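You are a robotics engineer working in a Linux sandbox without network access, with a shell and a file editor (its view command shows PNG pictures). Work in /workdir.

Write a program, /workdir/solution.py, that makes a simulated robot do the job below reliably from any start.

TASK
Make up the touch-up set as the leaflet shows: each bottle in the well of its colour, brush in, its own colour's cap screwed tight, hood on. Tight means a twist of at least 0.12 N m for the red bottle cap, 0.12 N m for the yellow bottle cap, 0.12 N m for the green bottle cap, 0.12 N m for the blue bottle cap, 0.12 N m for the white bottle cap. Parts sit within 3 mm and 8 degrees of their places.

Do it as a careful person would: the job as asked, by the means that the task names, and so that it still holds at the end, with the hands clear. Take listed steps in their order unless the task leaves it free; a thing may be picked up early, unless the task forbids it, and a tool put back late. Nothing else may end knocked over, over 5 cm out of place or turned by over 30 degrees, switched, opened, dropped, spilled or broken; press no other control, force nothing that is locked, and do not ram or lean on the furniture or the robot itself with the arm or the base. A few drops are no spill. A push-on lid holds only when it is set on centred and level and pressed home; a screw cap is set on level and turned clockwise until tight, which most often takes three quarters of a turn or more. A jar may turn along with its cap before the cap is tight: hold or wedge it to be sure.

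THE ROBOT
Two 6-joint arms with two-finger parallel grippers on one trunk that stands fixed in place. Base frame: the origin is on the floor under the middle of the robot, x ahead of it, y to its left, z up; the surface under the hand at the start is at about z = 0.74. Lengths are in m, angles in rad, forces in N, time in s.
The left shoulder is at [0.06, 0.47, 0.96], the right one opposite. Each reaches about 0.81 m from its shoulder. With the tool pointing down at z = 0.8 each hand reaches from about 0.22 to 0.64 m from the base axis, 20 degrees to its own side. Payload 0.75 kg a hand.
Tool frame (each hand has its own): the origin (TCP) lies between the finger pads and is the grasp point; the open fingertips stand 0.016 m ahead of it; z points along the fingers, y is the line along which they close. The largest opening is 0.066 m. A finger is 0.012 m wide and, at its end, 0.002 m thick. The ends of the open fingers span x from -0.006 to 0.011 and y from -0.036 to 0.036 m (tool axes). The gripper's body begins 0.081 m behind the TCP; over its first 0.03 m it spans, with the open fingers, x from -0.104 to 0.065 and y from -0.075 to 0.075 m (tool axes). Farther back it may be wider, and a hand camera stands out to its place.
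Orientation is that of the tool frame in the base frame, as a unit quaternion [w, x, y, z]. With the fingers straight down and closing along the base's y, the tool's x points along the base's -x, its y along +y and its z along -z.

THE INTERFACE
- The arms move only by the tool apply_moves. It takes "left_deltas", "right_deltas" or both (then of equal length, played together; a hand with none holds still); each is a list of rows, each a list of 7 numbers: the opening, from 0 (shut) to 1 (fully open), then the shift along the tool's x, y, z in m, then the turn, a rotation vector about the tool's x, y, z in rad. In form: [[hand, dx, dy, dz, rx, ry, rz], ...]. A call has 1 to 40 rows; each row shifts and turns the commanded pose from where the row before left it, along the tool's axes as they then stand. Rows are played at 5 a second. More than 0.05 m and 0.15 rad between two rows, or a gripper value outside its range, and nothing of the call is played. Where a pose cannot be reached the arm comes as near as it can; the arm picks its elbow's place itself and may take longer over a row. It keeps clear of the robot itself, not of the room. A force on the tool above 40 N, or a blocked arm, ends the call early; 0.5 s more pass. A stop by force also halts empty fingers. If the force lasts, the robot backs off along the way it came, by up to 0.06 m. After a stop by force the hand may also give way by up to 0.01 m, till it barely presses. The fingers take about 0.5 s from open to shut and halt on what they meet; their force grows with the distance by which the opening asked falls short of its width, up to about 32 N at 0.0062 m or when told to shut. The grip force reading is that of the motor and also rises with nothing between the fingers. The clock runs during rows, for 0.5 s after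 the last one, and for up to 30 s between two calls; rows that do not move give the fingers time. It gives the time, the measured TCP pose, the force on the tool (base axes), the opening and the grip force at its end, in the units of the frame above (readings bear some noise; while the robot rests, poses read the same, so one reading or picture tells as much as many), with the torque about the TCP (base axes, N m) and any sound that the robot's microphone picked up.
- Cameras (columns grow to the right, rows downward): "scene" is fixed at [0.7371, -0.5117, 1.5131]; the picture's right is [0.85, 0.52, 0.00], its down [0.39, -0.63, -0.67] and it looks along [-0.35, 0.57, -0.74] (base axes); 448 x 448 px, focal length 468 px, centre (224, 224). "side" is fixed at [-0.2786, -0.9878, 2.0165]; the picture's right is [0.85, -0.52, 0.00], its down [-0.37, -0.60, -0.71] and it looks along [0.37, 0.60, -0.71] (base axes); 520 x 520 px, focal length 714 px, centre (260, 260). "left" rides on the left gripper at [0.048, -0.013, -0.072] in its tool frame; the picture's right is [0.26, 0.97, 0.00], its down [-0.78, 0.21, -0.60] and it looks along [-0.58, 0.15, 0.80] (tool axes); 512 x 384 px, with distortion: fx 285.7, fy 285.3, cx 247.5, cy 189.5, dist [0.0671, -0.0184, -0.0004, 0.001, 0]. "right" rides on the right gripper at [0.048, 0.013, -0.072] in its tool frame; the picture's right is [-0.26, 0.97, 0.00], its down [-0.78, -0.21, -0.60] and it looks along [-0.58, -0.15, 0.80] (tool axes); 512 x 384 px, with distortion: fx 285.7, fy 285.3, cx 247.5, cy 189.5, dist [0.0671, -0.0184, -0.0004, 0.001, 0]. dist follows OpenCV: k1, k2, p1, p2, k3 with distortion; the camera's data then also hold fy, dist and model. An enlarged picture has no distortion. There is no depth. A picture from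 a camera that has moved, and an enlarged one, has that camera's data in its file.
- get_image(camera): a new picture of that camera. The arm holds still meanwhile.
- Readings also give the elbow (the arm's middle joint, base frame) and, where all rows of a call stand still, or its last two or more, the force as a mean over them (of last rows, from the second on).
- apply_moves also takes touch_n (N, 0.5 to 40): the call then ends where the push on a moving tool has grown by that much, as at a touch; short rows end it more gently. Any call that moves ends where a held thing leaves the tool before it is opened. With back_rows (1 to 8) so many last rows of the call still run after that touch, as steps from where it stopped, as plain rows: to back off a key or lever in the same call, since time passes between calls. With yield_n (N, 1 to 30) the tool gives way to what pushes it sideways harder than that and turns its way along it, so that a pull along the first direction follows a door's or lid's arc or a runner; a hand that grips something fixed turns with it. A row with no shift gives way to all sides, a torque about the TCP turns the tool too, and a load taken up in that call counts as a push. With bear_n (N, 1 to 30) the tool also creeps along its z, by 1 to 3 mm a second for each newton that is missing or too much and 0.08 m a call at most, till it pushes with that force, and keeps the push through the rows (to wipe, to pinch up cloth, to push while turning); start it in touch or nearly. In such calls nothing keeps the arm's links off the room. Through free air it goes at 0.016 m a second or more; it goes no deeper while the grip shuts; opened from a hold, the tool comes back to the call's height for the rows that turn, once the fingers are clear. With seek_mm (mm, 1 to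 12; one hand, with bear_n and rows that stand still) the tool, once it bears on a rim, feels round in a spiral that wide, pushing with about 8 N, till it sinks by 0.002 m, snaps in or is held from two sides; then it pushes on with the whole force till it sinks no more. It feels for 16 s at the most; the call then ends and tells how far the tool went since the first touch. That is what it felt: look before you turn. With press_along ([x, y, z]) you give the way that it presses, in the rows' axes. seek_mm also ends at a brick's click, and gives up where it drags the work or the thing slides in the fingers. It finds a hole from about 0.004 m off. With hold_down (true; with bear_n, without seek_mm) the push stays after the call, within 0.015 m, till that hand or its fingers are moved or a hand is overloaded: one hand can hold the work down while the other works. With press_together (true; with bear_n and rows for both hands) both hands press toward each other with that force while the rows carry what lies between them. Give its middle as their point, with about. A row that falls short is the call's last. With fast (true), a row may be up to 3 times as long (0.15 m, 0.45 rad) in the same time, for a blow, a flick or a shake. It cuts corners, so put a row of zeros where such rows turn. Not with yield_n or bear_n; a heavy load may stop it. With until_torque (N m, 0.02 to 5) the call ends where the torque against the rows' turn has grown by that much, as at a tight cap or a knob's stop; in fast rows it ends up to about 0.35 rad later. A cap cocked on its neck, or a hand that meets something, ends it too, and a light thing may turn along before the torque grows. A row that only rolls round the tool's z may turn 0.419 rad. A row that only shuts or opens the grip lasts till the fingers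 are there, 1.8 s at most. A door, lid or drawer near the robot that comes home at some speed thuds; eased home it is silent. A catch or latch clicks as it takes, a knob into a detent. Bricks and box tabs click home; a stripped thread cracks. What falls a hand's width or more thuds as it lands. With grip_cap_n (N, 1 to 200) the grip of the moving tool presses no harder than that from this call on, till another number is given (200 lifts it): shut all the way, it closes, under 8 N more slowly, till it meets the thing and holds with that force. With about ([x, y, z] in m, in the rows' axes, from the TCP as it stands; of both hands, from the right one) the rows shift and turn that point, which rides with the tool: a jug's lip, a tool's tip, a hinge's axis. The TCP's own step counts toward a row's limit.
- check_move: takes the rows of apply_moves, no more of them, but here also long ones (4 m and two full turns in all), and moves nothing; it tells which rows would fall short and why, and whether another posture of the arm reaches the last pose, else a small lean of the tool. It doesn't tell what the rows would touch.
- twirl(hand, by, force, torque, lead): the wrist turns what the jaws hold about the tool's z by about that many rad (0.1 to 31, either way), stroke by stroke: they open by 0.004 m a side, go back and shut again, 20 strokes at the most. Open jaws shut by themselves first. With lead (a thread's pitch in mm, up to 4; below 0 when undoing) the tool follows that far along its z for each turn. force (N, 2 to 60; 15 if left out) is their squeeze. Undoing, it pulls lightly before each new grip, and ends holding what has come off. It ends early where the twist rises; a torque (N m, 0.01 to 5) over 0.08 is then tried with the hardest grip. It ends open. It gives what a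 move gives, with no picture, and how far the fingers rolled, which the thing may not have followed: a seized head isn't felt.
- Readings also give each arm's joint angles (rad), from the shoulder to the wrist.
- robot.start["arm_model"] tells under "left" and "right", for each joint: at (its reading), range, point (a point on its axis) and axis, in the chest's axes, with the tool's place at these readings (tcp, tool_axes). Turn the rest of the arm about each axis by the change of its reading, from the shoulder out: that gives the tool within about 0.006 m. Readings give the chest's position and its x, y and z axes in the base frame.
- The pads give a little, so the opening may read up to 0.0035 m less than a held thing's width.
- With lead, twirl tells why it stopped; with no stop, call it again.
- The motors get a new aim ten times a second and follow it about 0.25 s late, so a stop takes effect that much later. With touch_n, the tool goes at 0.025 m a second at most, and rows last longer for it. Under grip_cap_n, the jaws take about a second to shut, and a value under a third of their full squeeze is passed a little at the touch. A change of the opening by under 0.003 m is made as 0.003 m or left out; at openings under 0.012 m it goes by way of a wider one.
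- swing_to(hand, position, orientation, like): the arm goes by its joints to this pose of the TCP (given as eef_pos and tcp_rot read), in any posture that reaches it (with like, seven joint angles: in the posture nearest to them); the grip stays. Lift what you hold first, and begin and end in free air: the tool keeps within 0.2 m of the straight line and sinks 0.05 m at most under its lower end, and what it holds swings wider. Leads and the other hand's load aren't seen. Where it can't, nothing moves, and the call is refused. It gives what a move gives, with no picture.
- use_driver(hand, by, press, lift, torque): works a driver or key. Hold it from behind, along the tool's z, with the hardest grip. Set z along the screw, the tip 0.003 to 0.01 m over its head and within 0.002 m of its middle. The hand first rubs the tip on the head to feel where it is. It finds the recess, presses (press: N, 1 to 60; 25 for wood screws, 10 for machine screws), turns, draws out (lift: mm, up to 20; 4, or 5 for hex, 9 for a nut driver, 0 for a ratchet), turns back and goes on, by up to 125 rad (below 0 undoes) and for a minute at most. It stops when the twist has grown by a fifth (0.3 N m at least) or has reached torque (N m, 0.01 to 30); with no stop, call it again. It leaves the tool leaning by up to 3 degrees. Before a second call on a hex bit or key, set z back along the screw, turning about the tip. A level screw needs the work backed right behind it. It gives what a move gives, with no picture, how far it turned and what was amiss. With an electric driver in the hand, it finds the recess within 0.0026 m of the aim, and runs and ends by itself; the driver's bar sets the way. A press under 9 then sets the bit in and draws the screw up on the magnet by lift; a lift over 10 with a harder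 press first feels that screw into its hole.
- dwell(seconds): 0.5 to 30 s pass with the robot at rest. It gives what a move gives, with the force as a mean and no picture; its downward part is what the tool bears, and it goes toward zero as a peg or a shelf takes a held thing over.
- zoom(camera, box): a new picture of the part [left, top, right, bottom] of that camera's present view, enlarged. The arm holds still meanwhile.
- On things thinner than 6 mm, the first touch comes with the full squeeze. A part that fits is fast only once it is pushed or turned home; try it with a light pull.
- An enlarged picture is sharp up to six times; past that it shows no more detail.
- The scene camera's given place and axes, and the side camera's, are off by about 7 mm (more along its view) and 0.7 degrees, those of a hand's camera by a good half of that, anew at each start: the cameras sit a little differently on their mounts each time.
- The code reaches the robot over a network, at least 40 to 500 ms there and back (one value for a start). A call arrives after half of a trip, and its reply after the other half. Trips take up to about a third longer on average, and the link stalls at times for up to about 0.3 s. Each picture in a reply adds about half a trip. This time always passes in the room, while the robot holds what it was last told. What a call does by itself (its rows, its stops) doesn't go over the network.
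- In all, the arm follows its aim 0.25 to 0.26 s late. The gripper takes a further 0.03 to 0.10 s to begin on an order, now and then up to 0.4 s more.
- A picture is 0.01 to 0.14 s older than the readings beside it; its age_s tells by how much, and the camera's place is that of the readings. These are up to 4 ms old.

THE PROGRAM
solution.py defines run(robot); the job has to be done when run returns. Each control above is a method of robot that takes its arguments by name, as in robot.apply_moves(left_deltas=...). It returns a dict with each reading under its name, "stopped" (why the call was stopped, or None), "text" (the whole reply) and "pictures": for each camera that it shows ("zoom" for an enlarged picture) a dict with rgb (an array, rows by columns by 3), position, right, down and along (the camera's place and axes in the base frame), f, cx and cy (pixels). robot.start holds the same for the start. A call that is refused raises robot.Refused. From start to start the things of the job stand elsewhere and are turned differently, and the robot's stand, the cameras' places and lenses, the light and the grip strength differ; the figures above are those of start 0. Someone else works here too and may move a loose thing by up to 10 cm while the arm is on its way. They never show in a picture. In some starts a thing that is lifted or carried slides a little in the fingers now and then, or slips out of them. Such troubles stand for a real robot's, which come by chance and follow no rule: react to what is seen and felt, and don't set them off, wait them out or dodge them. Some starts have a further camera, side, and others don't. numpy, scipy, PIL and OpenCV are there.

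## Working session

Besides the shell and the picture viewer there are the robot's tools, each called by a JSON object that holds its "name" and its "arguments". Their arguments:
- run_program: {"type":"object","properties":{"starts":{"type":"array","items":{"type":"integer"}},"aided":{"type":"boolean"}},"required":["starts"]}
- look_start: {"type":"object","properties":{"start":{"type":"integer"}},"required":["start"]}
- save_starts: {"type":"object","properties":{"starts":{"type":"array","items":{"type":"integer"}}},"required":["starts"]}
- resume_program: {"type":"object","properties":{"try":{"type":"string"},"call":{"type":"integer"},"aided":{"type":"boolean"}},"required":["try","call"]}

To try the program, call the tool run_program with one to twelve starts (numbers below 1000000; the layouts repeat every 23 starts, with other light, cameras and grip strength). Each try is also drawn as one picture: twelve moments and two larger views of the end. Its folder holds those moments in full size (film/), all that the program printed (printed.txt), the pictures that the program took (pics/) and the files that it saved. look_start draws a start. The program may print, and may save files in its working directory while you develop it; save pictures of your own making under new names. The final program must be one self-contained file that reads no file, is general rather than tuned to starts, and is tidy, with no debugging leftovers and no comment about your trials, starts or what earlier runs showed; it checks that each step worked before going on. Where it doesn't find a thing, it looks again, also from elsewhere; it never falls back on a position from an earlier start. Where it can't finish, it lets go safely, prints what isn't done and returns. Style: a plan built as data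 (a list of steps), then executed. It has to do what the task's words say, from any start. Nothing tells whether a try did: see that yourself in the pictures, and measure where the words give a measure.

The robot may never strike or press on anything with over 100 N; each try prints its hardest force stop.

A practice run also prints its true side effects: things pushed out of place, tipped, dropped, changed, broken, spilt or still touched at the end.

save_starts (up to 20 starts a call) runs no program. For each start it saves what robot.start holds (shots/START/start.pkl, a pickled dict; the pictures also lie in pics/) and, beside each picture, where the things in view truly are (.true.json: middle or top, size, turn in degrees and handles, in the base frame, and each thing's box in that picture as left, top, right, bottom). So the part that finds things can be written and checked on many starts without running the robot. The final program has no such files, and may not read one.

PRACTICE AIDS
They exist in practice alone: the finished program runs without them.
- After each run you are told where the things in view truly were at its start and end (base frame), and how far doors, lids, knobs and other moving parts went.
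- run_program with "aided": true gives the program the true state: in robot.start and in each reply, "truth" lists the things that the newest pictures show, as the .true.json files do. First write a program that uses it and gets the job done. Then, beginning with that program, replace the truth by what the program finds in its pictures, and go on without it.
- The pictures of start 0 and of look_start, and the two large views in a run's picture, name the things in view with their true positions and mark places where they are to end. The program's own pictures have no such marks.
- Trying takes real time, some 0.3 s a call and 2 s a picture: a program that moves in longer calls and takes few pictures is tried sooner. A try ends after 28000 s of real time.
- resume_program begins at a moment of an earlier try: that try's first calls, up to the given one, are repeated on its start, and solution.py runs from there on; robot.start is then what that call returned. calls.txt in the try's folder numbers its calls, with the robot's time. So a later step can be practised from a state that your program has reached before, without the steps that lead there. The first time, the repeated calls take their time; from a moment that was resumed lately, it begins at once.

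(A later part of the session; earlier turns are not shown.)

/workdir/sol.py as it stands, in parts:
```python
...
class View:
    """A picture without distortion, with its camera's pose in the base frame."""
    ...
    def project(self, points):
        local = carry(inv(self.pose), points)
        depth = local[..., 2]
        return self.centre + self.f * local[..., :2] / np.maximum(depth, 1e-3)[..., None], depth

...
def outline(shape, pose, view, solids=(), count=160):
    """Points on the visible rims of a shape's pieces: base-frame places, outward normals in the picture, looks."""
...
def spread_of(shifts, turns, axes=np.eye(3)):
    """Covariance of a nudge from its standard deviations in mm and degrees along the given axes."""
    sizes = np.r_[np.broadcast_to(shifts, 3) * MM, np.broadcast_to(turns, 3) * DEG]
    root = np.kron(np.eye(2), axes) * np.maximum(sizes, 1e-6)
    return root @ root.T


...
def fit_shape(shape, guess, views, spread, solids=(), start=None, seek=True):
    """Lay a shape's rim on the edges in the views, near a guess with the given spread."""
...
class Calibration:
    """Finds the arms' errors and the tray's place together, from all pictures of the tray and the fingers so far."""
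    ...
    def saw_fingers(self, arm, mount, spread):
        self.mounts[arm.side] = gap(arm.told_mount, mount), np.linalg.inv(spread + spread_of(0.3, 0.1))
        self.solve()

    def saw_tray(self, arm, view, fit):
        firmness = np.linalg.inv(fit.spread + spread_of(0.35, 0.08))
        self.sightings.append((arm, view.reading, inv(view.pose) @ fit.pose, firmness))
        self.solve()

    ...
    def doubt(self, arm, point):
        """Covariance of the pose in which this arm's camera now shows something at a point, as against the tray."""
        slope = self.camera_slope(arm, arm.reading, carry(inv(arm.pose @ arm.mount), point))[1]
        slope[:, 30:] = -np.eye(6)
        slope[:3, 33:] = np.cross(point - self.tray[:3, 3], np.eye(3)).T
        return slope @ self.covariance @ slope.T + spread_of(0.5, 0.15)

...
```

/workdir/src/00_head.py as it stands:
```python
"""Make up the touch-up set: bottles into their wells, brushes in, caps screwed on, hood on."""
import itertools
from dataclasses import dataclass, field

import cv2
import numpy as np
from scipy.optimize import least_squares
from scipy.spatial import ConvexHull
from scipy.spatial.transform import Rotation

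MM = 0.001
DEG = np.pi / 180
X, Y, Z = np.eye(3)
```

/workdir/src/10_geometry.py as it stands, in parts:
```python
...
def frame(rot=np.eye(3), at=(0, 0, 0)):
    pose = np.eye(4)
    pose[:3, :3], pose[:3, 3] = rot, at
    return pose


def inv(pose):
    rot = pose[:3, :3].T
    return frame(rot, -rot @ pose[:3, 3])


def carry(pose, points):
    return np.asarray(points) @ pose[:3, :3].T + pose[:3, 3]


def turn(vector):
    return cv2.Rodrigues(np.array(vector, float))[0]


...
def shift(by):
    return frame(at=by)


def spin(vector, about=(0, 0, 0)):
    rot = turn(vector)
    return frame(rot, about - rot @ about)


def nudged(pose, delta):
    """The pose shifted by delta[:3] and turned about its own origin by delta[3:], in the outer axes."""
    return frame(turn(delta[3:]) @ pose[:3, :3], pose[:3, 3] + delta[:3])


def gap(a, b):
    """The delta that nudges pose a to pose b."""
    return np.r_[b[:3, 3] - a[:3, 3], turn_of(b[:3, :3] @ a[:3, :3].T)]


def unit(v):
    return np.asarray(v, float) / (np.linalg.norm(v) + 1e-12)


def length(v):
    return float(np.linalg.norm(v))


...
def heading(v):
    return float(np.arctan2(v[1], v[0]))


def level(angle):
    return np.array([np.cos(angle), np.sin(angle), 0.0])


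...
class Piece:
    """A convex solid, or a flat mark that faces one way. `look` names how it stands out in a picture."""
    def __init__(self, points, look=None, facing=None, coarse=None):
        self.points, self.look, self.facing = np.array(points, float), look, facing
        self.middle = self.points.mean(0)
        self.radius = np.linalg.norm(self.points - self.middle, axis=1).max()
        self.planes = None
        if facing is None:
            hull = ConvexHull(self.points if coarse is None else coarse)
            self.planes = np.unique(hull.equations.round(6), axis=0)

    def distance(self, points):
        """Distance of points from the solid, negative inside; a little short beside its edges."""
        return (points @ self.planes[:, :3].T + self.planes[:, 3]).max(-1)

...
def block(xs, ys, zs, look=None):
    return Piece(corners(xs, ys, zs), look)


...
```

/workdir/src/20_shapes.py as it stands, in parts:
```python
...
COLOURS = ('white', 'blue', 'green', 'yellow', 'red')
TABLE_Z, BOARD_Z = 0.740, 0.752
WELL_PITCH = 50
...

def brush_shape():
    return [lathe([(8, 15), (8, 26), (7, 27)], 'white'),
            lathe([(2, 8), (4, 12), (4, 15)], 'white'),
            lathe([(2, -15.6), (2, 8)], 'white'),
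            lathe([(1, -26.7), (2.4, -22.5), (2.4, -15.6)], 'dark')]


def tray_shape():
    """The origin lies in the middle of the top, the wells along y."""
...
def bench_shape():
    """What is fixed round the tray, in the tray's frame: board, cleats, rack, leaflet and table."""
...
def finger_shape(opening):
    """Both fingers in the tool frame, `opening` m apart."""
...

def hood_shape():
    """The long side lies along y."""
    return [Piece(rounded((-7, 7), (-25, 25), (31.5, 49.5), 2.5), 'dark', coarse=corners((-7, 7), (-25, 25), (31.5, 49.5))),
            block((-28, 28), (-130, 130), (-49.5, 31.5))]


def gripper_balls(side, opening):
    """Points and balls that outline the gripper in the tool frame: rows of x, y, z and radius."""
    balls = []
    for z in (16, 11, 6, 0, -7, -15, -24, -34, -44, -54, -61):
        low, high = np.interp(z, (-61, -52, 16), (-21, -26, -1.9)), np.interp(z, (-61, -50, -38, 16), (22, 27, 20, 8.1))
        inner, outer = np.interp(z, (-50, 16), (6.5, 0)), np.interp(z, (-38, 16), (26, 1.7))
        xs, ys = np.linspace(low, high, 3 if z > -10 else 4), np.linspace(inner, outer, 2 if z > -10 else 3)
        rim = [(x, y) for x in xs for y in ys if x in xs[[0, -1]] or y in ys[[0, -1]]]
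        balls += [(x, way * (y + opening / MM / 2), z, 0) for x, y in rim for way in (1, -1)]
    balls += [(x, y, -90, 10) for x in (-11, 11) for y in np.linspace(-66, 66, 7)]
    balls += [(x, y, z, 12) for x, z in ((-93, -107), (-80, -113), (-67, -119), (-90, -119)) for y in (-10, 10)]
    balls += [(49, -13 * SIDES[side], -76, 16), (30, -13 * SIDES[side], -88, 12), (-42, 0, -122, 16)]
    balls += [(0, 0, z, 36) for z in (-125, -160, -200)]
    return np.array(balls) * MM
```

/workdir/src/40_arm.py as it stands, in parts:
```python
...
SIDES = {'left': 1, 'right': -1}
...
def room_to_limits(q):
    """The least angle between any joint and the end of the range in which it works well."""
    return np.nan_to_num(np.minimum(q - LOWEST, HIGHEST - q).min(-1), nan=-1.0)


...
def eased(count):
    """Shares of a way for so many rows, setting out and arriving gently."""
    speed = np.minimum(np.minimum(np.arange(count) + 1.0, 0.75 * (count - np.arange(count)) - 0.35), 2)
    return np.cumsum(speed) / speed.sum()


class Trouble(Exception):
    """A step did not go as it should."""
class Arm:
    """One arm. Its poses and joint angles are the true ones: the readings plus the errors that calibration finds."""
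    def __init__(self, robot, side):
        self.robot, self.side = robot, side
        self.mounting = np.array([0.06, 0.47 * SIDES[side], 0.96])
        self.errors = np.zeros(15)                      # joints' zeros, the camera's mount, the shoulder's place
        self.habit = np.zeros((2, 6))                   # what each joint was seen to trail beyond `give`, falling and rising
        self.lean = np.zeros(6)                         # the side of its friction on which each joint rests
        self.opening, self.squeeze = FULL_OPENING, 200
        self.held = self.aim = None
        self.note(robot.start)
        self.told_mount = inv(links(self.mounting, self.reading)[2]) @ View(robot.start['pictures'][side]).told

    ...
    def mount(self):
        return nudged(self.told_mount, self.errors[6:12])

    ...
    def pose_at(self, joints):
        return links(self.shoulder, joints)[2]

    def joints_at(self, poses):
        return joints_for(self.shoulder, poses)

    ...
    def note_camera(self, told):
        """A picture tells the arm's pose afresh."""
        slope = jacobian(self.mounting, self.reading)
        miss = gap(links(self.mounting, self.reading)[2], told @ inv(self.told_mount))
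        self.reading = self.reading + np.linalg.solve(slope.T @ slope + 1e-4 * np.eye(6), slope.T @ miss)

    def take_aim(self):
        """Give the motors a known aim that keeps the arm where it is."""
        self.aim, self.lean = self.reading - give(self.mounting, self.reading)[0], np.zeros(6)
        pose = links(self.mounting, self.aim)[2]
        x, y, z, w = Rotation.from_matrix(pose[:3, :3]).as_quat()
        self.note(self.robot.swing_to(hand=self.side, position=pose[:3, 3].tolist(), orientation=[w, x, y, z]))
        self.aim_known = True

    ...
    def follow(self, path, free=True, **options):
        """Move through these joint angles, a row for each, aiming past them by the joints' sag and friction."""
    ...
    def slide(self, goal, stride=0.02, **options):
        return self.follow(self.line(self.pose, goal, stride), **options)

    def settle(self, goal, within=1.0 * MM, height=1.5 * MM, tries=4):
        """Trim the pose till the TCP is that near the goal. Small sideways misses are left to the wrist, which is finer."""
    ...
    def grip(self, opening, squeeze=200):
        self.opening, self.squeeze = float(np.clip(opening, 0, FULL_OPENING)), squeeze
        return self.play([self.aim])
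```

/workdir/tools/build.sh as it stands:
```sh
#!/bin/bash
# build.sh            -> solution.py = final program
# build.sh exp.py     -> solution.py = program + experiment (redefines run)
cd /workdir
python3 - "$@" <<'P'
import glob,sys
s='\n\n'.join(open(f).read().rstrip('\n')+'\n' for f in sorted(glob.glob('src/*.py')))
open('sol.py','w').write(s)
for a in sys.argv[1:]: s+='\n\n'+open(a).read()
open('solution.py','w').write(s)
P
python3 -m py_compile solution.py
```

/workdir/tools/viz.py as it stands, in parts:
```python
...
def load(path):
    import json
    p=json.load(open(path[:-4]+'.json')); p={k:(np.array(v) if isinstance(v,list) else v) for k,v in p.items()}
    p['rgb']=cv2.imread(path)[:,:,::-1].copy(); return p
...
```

View /workdir/view/a.png

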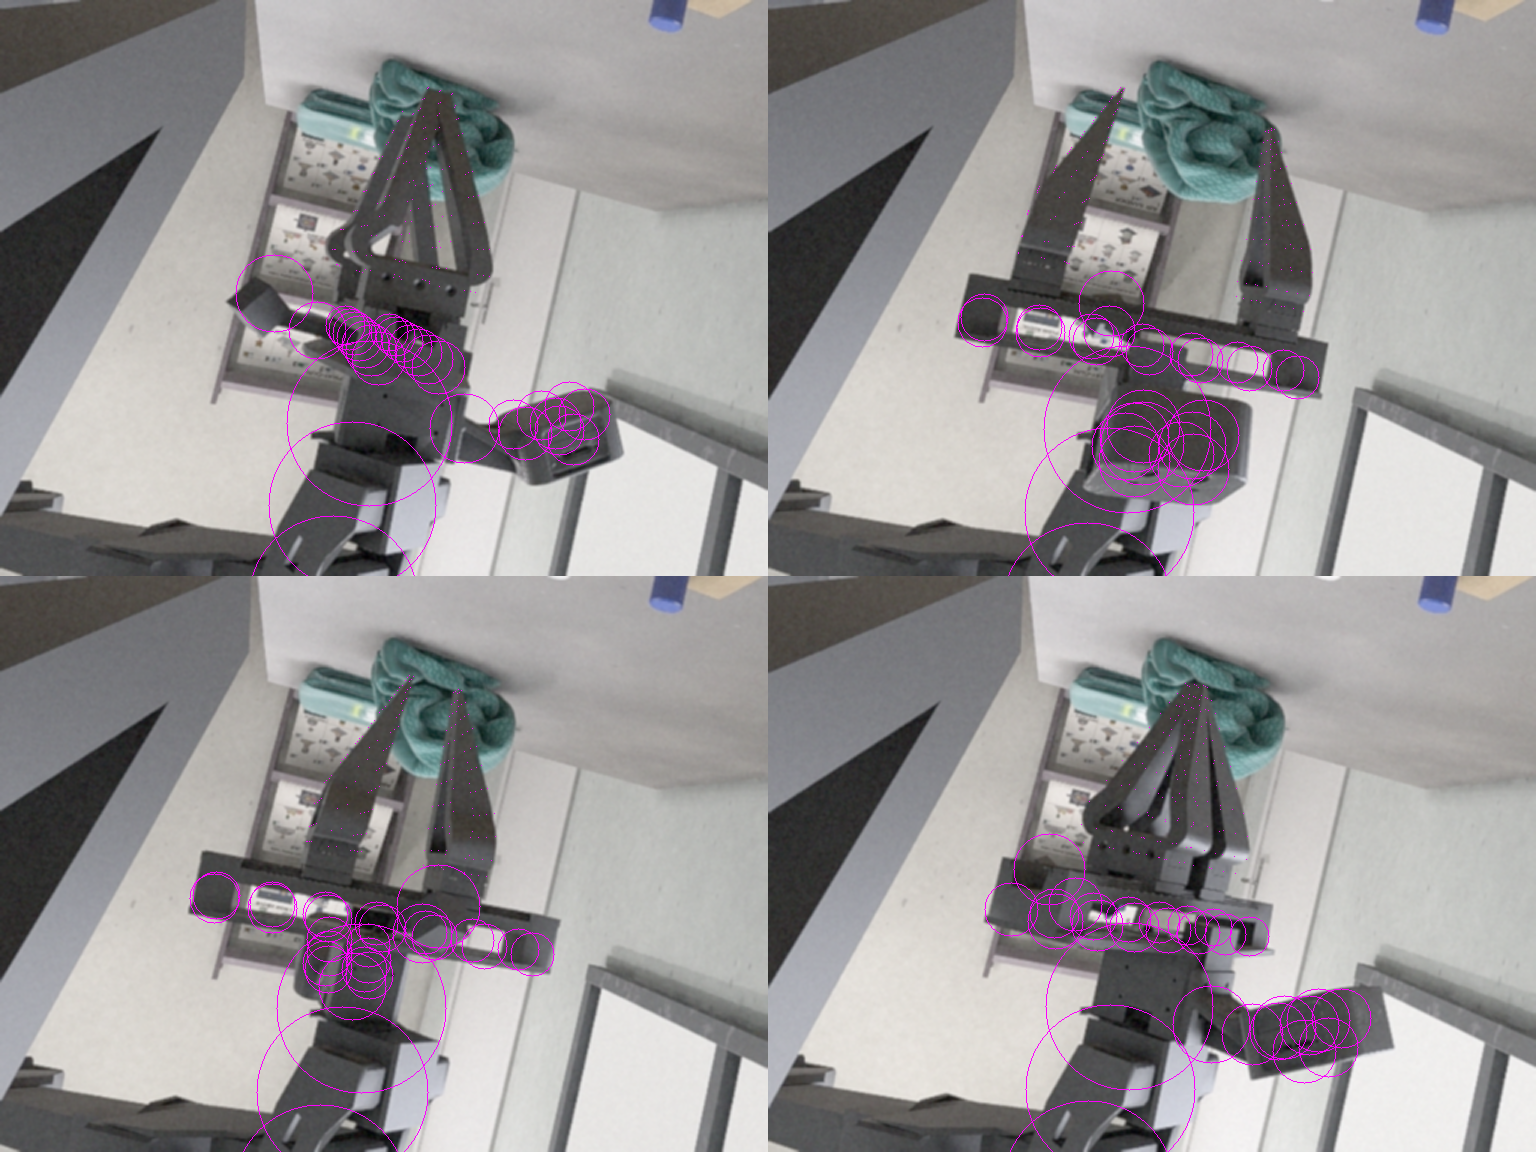

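```bash
cd /workdir && python3 - <<'E'
s=open('/workdir/src/20_shapes.py').read()
a=s.index("    balls += [(x, y, -90, 10)")
s=s[:a]+'''    balls += [(x, y, -87, 12) for x in (-10, 10) for y in np.linspace(-67, 67, 7)]
    balls += [(x, y, z, 11) for x, z in ((-95, -107), (-99, -120), (-82, -112), (-68, -119), (-73, -131)) for y in (-12, 12)]
    balls += [(*carry(mount, -0.008 * Z) / MM, 14), (32, mount[1, 3] / MM, -90, 12), (-44, 0, -126, 16)]
    balls += [(0, 0, z, 36) for z in (-125, -160, -200)]
    return np.array(balls) * MM
'''
s=s.replace("def gripper_balls(side, opening):","def gripper_balls(opening, mount):")
open('/workdir/src/20_shapes.py','w').write(s)
E
cat > src/60_world.py <<'E'
# ---------------------------------------------------------------- what stands where

STAND = block((-400, 190), (-620, 620), (700, 835))


@dataclass(eq=False)
class Thing:
    kind: str
    colour: str
    pose: np.ndarray                        # in the base frame, as last seen
    in_hand: np.ndarray = None              # in the tool frame, while it is held
    home: str = None                        # the colour of the well at which it has been put

    def __post_init__(self):
        self.shape = SHAPES[self.kind](self.colour)
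        self.name = f'{self.colour} {self.kind}' if self.kind in ('bottle', 'cap') else self.kind

    @property
    def at(self):
        return self.pose[:3, 3]

    @property
    def axis(self):
        return self.pose[:3, 2]

    def solids(self, pose=None):
        return [(piece, self.pose if pose is None else pose) for piece in self.shape if piece.planes is not None]


def clearance(balls, poses, solids, most=0.025):
    """For each pose, the least distance of the balls that ride on it from the solids, up to `most`."""
    poses = np.asarray(poses).reshape(-1, 4, 4)
    points = (balls[:, :3] @ poses[:, :3, :3].transpose(0, 2, 1) + poses[:, None, :3, 3]).reshape(-1, 3)
    radii = np.tile(balls[:, 3], len(poses))
    low, high = np.ascontiguousarray(points.T - radii - most), np.ascontiguousarray(points.T + radii + most)
    least, largest = low.min(1), high.max(1)
    room = np.full(len(points), most)
    for piece, pose in solids:
        box = carry(pose, piece.box)
        bottom, top = box.min(0), box.max(0)
        if (least > top).any() or (largest < bottom).any():
            continue
        near = np.flatnonzero((low[2] < top[2]) & (low[1] < top[1]) & (high[1] > bottom[1]) & (low[0] < top[0]) & (high[0] > bottom[0]))
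        if len(near):
            room[near] = np.minimum(room[near], piece.distance(carry(inv(pose), points[near])) - radii[near])
    return room.reshape(len(poses), -1).min(1)


class World:
    """The arms, the fixed bench and the loose things, with safe ways to move among them and to look at them."""

    def __init__(self, robot):
        self.robot = robot
        self.arms = {side: Arm(robot, side) for side in SIDES}
        self.bench = tray_shape() + bench_shape()
        self.calibration = Calibration(self.arms.values(), shift((0.53, 0.08, TRAY_Z)))
        self.things = []

    @property
    def tray(self):
        return self.calibration.tray

    def solids(self, *without):
        fixed = [(piece, self.tray) for piece in self.bench if piece.planes is not None] + [(STAND, np.eye(4))]
        return fixed + [solid for thing in self.things if thing.in_hand is None and thing not in without for solid in thing.solids()]

    def balls(self, arm, opening=None):
        """The outline of a hand with what it holds."""
        balls = gripper_balls(arm.width if opening is None else opening, arm.mount)
        if arm.held:
            balls = np.vstack([balls, np.c_[carry(arm.held.in_hand, SKINS[arm.held.kind]), np.zeros(len(SKINS[arm.held.kind]))]])
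        return balls

    def route(self, arm, start, goal, margin=0.022):
        """Joint angles from start to goal, with the arm raised at the shoulder as far as it takes to clear everything."""
        balls, solids = self.balls(arm, max(arm.width, arm.opening)), self.solids()
        ends = clearance(balls, [arm.pose_at(start), arm.pose_at(goal)], solids, margin) - 0.002
        sweep = max(length(gap(arm.pose_at(a), arm.pose_at(b)) * (1, 1, 1, 0.12, 0.12, 0.12))
                    for a, b in itertools.pairwise(np.linspace(start, goal, 5))) * 4
        count = int(sweep / 0.012) + 2
        path, gone = np.linspace(start, goal, count), np.linspace(0, sweep, count)
        wanted = np.minimum(margin - 0.001, np.minimum(ends[0] + gone, ends[1] + sweep - gone))
        poses = np.array([arm.pose_at(joints) for joints in path])
        notch = np.array([spin(turn(Z * joints[0]) @ Y * -0.03, arm.shoulder) for joints in path])
        lift, low = np.zeros(count), np.arange(count)
        for _ in range(16):
            low = low[clearance(balls, poses[low], solids, margin) < wanted[low]]
            if not len(low):
                break
            lift[low] += 0.03
            poses[low] = notch[low] @ poses[low]
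        else:
            raise Trouble('no free way')
        apart = np.maximum(abs(gone[:, None] - gone) - 0.025, 0)
        path[:, 1] -= np.maximum(lift - 1.5 * apart, 0).max(1)
        return np.vstack([start, path, goal])

    def travel(self, arm, goal, pace=1.0):
        """Take a hand through free air to a pose."""
        joints = arm.joints_at(goal)
        if not np.isfinite(joints).all():
            raise Trouble('out of reach')
        if not arm.aim_known:
            arm.take_aim()
        route = self.route(arm, arm.joints, joints)
        poses = [arm.pose_at(joints) for joints in route]
        steps = np.array([gap(a, b) for a, b in itertools.pairwise(poses)])
        rows = np.max([np.linalg.norm(steps[:, :3], axis=1) / 0.036, np.linalg.norm(steps[:, 3:], axis=1) / 0.125,
                       abs(np.diff(route, axis=0)).max(1) / 0.16], 0)
        marks = np.r_[0, np.cumsum(rows / pace + 1e-9)]
        shares = eased(int(marks[-1] + 2.7)) * marks[-1]
        if arm.follow(np.stack([np.interp(shares, marks, column) for column in route.T], 1)):
            raise Trouble(f'the {arm.side} arm was stopped on its way')

    def park(self, arm):
        side = SIDES[arm.side]
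        pose = frame(turn(Z * side * -0.2) @ DOWN, (0.27, side * 0.43, 1.0))
        if length(gap(arm.pose, pose)) > 0.08:
            self.travel(arm, pose)

    def look(self, arm, points=None):
        """A picture from a hand's camera, enlarged as far as still shows the points."""
        lens = self.robot.start['pictures'][arm.side]
        size = np.array(lens['rgb'].shape[1::-1], float)
        middle, share = size / 2, 1.0
        if points is not None:
            local = carry(inv(arm.pose @ arm.mount), points)
            flat = local[:, :2] / np.maximum(local[:, 2:], 0.02)
            pixels = np.clip(flat * lens['f'] + (lens['cx'], lens['cy']), 0, size)
            share = np.clip(((np.ptp(pixels, axis=0) + 24) / size).max(), 0.17, 1)
            middle = np.clip((pixels.min(0) + pixels.max(0)) / 2, size * share / 2, size * (1 - share / 2))
        box = np.r_[middle - size * share / 2, middle + size * share / 2].round().astype(int).tolist()
        view = View(self.robot.zoom(camera=arm.side, box=box)['pictures']['zoom'])
        arm.note_camera(view.told)
        view.arm, view.reading, view.width_held, view.held = arm, arm.reading, arm.width, arm.held
        return self.aligned(view)

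    def aligned(self, view):
        """Place a hand camera's view by the newest calibration, with the hand's own fingers and load as screens."""
        arm = view.arm
        view.tool = arm.pose_at(view.reading + arm.errors[:6])
        view.pose = view.tool @ arm.mount
        view.screens = [(piece, view.tool) for piece in finger_shape(view.width_held)]
        return view

    def loads(self, arm):
        return arm.held.solids(arm.pose @ arm.held.in_hand) if arm.held else []

    def sight_tray(self, view, least=0.62):
        """Add what a view shows of the tray to the calibration."""
        arm = view.arm
        solids = [solid for thing in self.things if thing.in_hand is None and thing.kind != 'hood' for solid in thing.solids()]
        spread = self.calibration.doubt(arm, self.tray[:3, 3])
        fit = fit_shape(self.bench, self.tray, [view], spread * 2 + spread_of(1, 0.3), solids + self.loads(arm))
        fit = fit_shape(self.bench, fit.pose, [view], spread_of(8, 3), solids + self.loads(arm), seek=False)
        good = fit.support > least and fit.count > 50
        if good:
            self.calibration.saw_tray(arm, view, fit)
            self.aligned(view)
        TRACE('tray', view, [(self.bench, self.tray if good else fit.pose)], f'{fit.support:.2f} {fit.count}')
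        return good

    def sight_fingers(self, arm):
        """Find the camera's place on the hand from how it sees the fingers."""
        views, shapes = [], []
        for opening in (0.022, 0.05):
            arm.grip(opening)
            view = self.look(arm)
            eye = arm.told_mount[:3, 3]
            view.pose, view.screens = arm.told_mount, []
            shape = [Piece(piece.points - eye, piece.look) for piece in finger_shape(arm.width)]
            fit = fit_shape(shape, shift(eye), [view], spread_of(4, 0.2), start=views[-1].pose if views else None)
            fit = fit_shape(shape, shift(eye), [view], spread_of(4, 0.2), start=fit.pose)
            fit = fit_shape(shape, shift(eye), [view], spread_of(4, 0.2), start=fit.pose, seek=False)
            TRACE('fingers', view, [(shape, fit.pose)], f'{fit.support:.2f}')
            views.append(fit)
        good = [fit for fit in views if fit.support > 0.6]
        if good:
            middle = np.mean([gap(shift(eye), fit.pose) for fit in good], 0)
            self.calibration.saw_fingers(arm, shift(eye) @ inv(nudged(shift(eye), middle)) @ arm.told_mount, good[-1].spread)
        return bool(good)

    def viewpoint(self, arm, point, distance=0.17, way=None, slant=0.45):
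        """A free pose from which a hand's camera sees a point past the fingers, looking about along `way`
        and that far from straight down."""
        sight = unit(np.array([-0.22, 0.04 * SIDES[arm.side], 1]))
        outward = heading(point - arm.shoulder)
        rots = np.array([turn(Z * (outward + yaw)) @ turn(Y * -lean) @ DOWN
                         for yaw in np.arange(-5, 6) * 0.4 for lean in np.arange(-2, 7) * 0.16])
        poses = np.tile(np.eye(4), (len(rots), 1, 1))
        poses[:, :3, :3], poses[:, :3, 3] = rots, point - rots @ (arm.mount[:3, 3] + sight * distance)
        joints, sights = arm.joints_at(poses), rots @ sight
        wish = np.sin(slant) * (level(outward) if way is None else way) - np.cos(slant) * Z
        cost = np.linalg.norm(sights - wish, axis=1) + 0.05 * abs(np.nan_to_num(joints - arm.joints)).max(1)
        order = [k for k in np.argsort(cost) if room_to_limits(joints[k]) > 0.03]
        for k in order[:25]:
            if clearance(self.balls(arm), poses[k], self.solids())[0] > 0.018:
                return poses[k], cost[k]
        return None, np.inf
E
python3 - <<'E'
s=open('/workdir/src/10_geometry.py').read()
s=s.replace("""        self.planes = None
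""","""        self.box = np.array(list(itertools.product(*zip(self.points.min(0), self.points.max(0)))))
        self.planes = None
""")
open('/workdir/src/10_geometry.py','w').write(s)
s=open('/workdir/src/00_head.py').read()
s+="DOWN = np.diag([-1.0, 1, -1])\n\n\ndef TRACE(*args):\n    pass\n"
open('/workdir/src/00_head.py','w').write(s)
s=open('/workdir/src/20_shapes.py').read()
s=s.replace("TABLE_Z, BOARD_Z = 0.740, 0.752","TABLE_Z, BOARD_Z, TRAY_Z = 0.740, 0.752, 0.782")
s=s.replace("def brush_shape():","def brush_shape(_):").replace("def hood_shape():","def hood_shape(_):")
s+='''

def skin(shape):
    """Points all over a shape's solids."""
    points = []
    for piece in shape:
        if piece.planes is not None:
            low, high = piece.box[0], piece.box[-1]
            counts = np.clip((high - low) / 0.008, 1, 12).astype(int) + 2
            grid = np.array(list(itertools.product(*map(np.linspace, low, high, counts))))
            ways = grid[((grid == low) | (grid == high)).any(1)] - piece.middle
            slopes = ways @ piece.planes[:, :3].T / -(piece.planes[:, :3] @ piece.middle + piece.planes[:, 3])
            points.append(piece.middle + ways / slopes.max(1, keepdims=True))
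    return np.vstack(points)


SHAPES = {'bottle': bottle_shape, 'brush': brush_shape, 'cap': cap_shape, 'hood': hood_shape}
SKINS = {kind: skin(shape('white')) for kind, shape in SHAPES.items()}
'''
open('/workdir/src/20_shapes.py','w').write(s)
s=open('/workdir/src/40_arm.py').read()
s=s.replace("        self.held = self.aim = None\n","        self.held, self.aim, self.aim_known = None, None, False\n")
open('/workdir/src/40_arm.py','w').write(s)
E
cat > tools/trace.py <<'E'
# ---- development tracing (appended to experiments only)
import os, pickle, time, sys
np.set_printoptions(precision=4,suppress=True,linewidth=200)
os.makedirs('tr',exist_ok=True); _log=open('log.txt','w',buffering=1); _n=[0]; _robot=[None]; _t=[0,0]; _truth={}
def LOG(*a): print('[%d %.0fs cpu%.0f]'%(_t[1],_t[0],time.process_time()),*a,file=_log)
def TRACE(tag,view=None,items=(),text=''):
    if view is None: return LOG(tag,text)
    _n[0]+=1; im=np.clip(view.rgb,0,255).astype(np.uint8)[:,:,::-1].copy()
    for k,(shape,pose) in enumerate(items):
        P,N,L=outline(shape,pose,view,(),200)
        for u in view.project(P)[0]: cv2.circle(im,tuple((u*16).astype(int)),8,((255,0,255),(0,255,0),(0,0,255))[min(k,2)],-1,cv2.LINE_AA,4)
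    t='%d %s %s'%(_n[0],tag,text); cv2.putText(im,t,(3,14),0,.45,(0,0,0),3); cv2.putText(im,t,(3,14),0,.45,(0,255,255),1)
    cv2.imwrite('tr/%04d.jpg'%_n[0],im,[1,85]); LOG('pic',t)
class Spy:
    def __init__(s,r): s.r=r; s.start=r.start; s.Refused=r.Refused; s.see(r.start)
    def see(s,out):
        _t[0]=out.get('t',_t[0])
        for t in out.get('truth',()): _truth.setdefault('all',[]).append(t)
        if 'truth' in out: _truth['last']=out['truth']
    def __getattr__(s,name):
        def f(**kw):
            out=getattr(s.r,name)(**kw); _t[1]+=1; s.see(out)
            if out.get('stopped'): LOG('STOPPED',name,out['stopped'])
            if out.get('sound') or 'sound' in out.get('text','').lower(): LOG('SOUND',[l for l in out['text'].split('\n') if 'sound' in l.lower()])
            return out
        return f
def tpose(t):
    return frame(Rotation.from_euler('ZX',[t['yaw'],t['tilt']],degrees=True).as_matrix(),t['centre'])
def true_things(start):
    out=[]
    for t in start['truth']:
        n=t['name']; kind='bottle' if 'touch-up bottle' in n else 'cap' if 'cap' in n else 'brush' if 'brush' in n else 'hood' if 'hood' in n else None
        if kind is None: continue
        P=tpose(t)
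        if kind=='hood': P=P@spin(Z*np.pi/2)
        if not any(o.kind==kind and length(o.at-P[:3,3])<.004 for o in out): out.append(Thing(kind,n.split()[0] if kind in('bottle','cap') else 'white',P))
    return out
def fmt(d): return np.r_[d[:3]/MM,d[3:]/DEG].round(1)
E
cat > /tmp/e1.py <<'E'
def calibrate(w):
    for arm in w.arms.values():
        arm.take_aim(); w.park(arm); LOG('fingers',w.sight_fingers(arm),fmt(arm.errors[6:12]))
    for arm in w.arms.values():
        s=SIDES[arm.side]
        for y,dist,az,sl in ((.07,.24,-40,.5),(.06,.17,0,.5),(.08,.17,-85,.5),(.03,.17,-45,.8),(.1,.17,-50,.15),(.05,.17,30,.7)):
            P=carry(w.tray,(0,y*s,0)); pose,c=w.viewpoint(arm,P,dist,level(az*s*DEG),sl)
            if pose is None: LOG('no viewpoint'); continue
            w.travel(arm,pose); LOG('miss',fmt(gap(arm.pose,pose)))
            v=w.look(arm); w.sight_tray(v); LOG(round(c,2),(arm.errors[:6]/DEG).round(2),w.tray[:3,3],np.sqrt(np.diag(w.calibration.doubt(arm,P)))[:3]/MM)
        w.park(arm)
def run(robot):
    robot=Spy(robot); w=World(robot); w.things=true_things(robot.start); LOG([t.name for t in w.things])
    hood=[t for t in w.things if t.kind=='hood'][0]
    w.calibration=Calibration(w.arms.values(),shift((hood.at[0]-.085+.004,hood.at[1]-.005,TRAY_Z)))
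    calibrate(w)
    rng=np.random.default_rng(0)
    for arm in w.arms.values():
        s=SIDES[arm.side]
        for k in range(8):
            p=np.array([rng.uniform(.35,.5),s*rng.uniform(.1,.3),.89]); goal=frame(turn(Z*(heading(p-arm.shoulder)+rng.uniform(-.7,.7)))@turn(-Y*rng.uniform(0,.5))@DOWN,p)
            w.travel(arm,shift(.03*Z)@goal); out=[fmt(gap(arm.pose,shift(.03*Z)@goal))]
            arm.slide(goal); out.append(fmt(gap(arm.pose,goal)))
            for i in range(3):
                arm.settle(goal,.5*MM,tries=1); out.append(fmt(gap(arm.pose,goal))[:3])
            LOG(*out)
        LOG(arm.habit*1e3); w.park(arm)
E
tools/build.sh tools/trace.py /tmp/e1.py && python3 -c "
import pickle;s=pickle.load(open('shots/0/start.pkl','rb'));print(s.keys())"
```

```text
dict_keys(['stopped', 'text', 't', 'left_eef_pos', 'left_tcp_rot', 'left_contact_force', 'left_wrist_torque', 'left_finger_gap', 'left_gripper_force', 'left_joint angles', 'left_elbow', 'right_eef_pos', 'right_tcp_rot', 'right_contact_force', 'right_wrist_torque', 'right_finger_gap', 'right_gripper_force', 'right_joint angles', 'right_elbow', 'chest position', 'chest axes', 'pictures', 'arm_model'])
```

{"name": "run_program", "arguments": {"starts": [18,6], "aided": true}}

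```text
start 18: the program ran to its end; ended at 152 s after 101 calls; force stops 0; side effects: none; picture: runs/012_start18/film.png
truly, at the start (base frame, m): red touch-up bottle middle [0.355, 0.191, 0.78], turned -169.0 degrees; brush insert middle [0.369, 0.261, 0.76], turned -35.0 degrees; yellow touch-up bottle middle [0.307, 0.26, 0.78], turned 165.0 degrees; brush insert middle [0.304, 0.095, 0.76], turned 57.0 degrees; green touch-up bottle middle [0.347, 0.001, 0.78], turned 99.0 degrees; brush insert middle [0.502, -0.177, 0.76], turned -109.0 degrees; blue touch-up bottle middle [0.527, 0.371, 0.78], turned 172.0 degrees; brush insert middle [0.579, 0.218, 0.76], turned 99.0 degrees; white touch-up bottle middle [0.512, 0.299, 0.78], turned 70.0 degrees; brush insert middle [0.56, -0.217, 0.76], turned -131.0 degrees; clear hood middle [0.57, 0.03, 0.801], turned -90.0 degrees; red bottle cap middle [0.378, -0.137, 0.765], turned -7.0 degrees; yellow bottle cap middle [0.421, -0.254, 0.765], turned -90.0 degrees; green bottle cap middle [0.409, -0.325, 0.765], turned 75.0 degrees; blue bottle cap middle [0.555, -0.311, 0.765], turned 114.0 degrees; white bottle cap middle [0.469, -0.32, 0.765], turned -178.0 degrees
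truly, at the end (base frame, m): red touch-up bottle middle [0.355, 0.191, 0.78], turned -169.0 degrees; brush insert middle [0.369, 0.261, 0.76], turned -35.0 degrees; yellow touch-up bottle middle [0.307, 0.26, 0.78], turned 165.0 degrees; brush insert middle [0.304, 0.095, 0.76], turned 57.0 degrees; green touch-up bottle middle [0.347, 0.001, 0.78], turned 99.0 degrees; brush insert middle [0.502, -0.177, 0.76], turned -109.0 degrees; blue touch-up bottle middle [0.527, 0.371, 0.78], turned 172.0 degrees; brush insert middle [0.579, 0.218, 0.76], turned 99.0 degrees; white touch-up bottle middle [0.512, 0.299, 0.78], turned 70.0 degrees; brush insert middle [0.56, -0.217, 0.76], turned -131.0 degrees; clear hood middle [0.57, 0.03, 0.801], turned -90.0 degrees; red bottle cap middle [0.378, -0.137, 0.765], turned -7.0 degrees; yellow bottle cap middle [0.421, -0.254, 0.765], turned -90.0 degrees; green bottle cap middle [0.409, -0.325, 0.765], turned 75.0 degrees; blue bottle cap middle [0.555, -0.311, 0.765], turned 114.0 degrees; white bottle cap middle [0.469, -0.32, 0.765], turned -178.0 degrees

start 6: the program ran to its end; ended at 140 s after 108 calls; force stops 0; side effects: none; picture: runs/012_start6/film.png
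truly, at the start (base frame, m): red touch-up bottle middle [0.482, 0.292, 0.78], turned 69.0 degrees; brush insert middle [0.486, -0.116, 0.76], turned -98.0 degrees; yellow touch-up bottle middle [0.688, 0.23, 0.78], turned 163.0 degrees; brush insert middle [0.367, 0.268, 0.767], turned -128.0 degrees; green touch-up bottle middle [0.642, 0.308, 0.78], turned -4.0 degrees; brush insert middle [0.5, 0.153, 0.76], turned 73.0 degrees; blue touch-up bottle middle [0.421, 0.369, 0.78], turned -21.0 degrees; brush insert middle [0.521, -0.301, 0.76], turned 32.0 degrees; white touch-up bottle middle [0.577, 0.371, 0.78], turned -84.0 degrees; brush insert middle [0.602, -0.213, 0.76], turned -35.0 degrees; clear hood middle [0.67, 0.03, 0.801], turned -90.0 degrees; red bottle cap middle [0.478, -0.184, 0.765], turned 8.0 degrees; yellow bottle cap middle [0.427, -0.117, 0.765], turned 47.0 degrees; green bottle cap middle [0.617, -0.146, 0.765], turned 144.0 degrees; blue bottle cap middle [0.431, 0.042, 0.765], turned -24.0 degrees; white bottle cap middle [0.566, -0.326, 0.765], turned -45.0 degrees
truly, at the end (base frame, m): red touch-up bottle middle [0.482, 0.292, 0.78], turned 69.0 degrees; brush insert middle [0.486, -0.116, 0.76], turned -98.0 degrees; yellow touch-up bottle middle [0.688, 0.23, 0.78], turned 163.0 degrees; brush insert middle [0.367, 0.268, 0.767], turned -128.0 degrees; green touch-up bottle middle [0.642, 0.308, 0.78], turned -4.0 degrees; brush insert middle [0.5, 0.153, 0.76], turned 73.0 degrees; blue touch-up bottle middle [0.421, 0.369, 0.78], turned -21.0 degrees; brush insert middle [0.521, -0.301, 0.76], turned 32.0 degrees; white touch-up bottle middle [0.577, 0.371, 0.78], turned -84.0 degrees; brush insert middle [0.602,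 -0.213, 0.76], turned -35.0 degrees; clear hood middle [0.67, 0.03, 0.801], turned -90.0 degrees; red bottle cap middle [0.478, -0.184, 0.765], turned 8.0 degrees; yellow bottle cap middle [0.427, -0.117, 0.765], turned 47.0 degrees; green bottle cap middle [0.617, -0.146, 0.765], turned 144.0 degrees; blue bottle cap middle [0.431, 0.042, 0.765], turned -24.0 degrees; white bottle cap middle [0.566, -0.326, 0.765], turned -45.0 degrees
```

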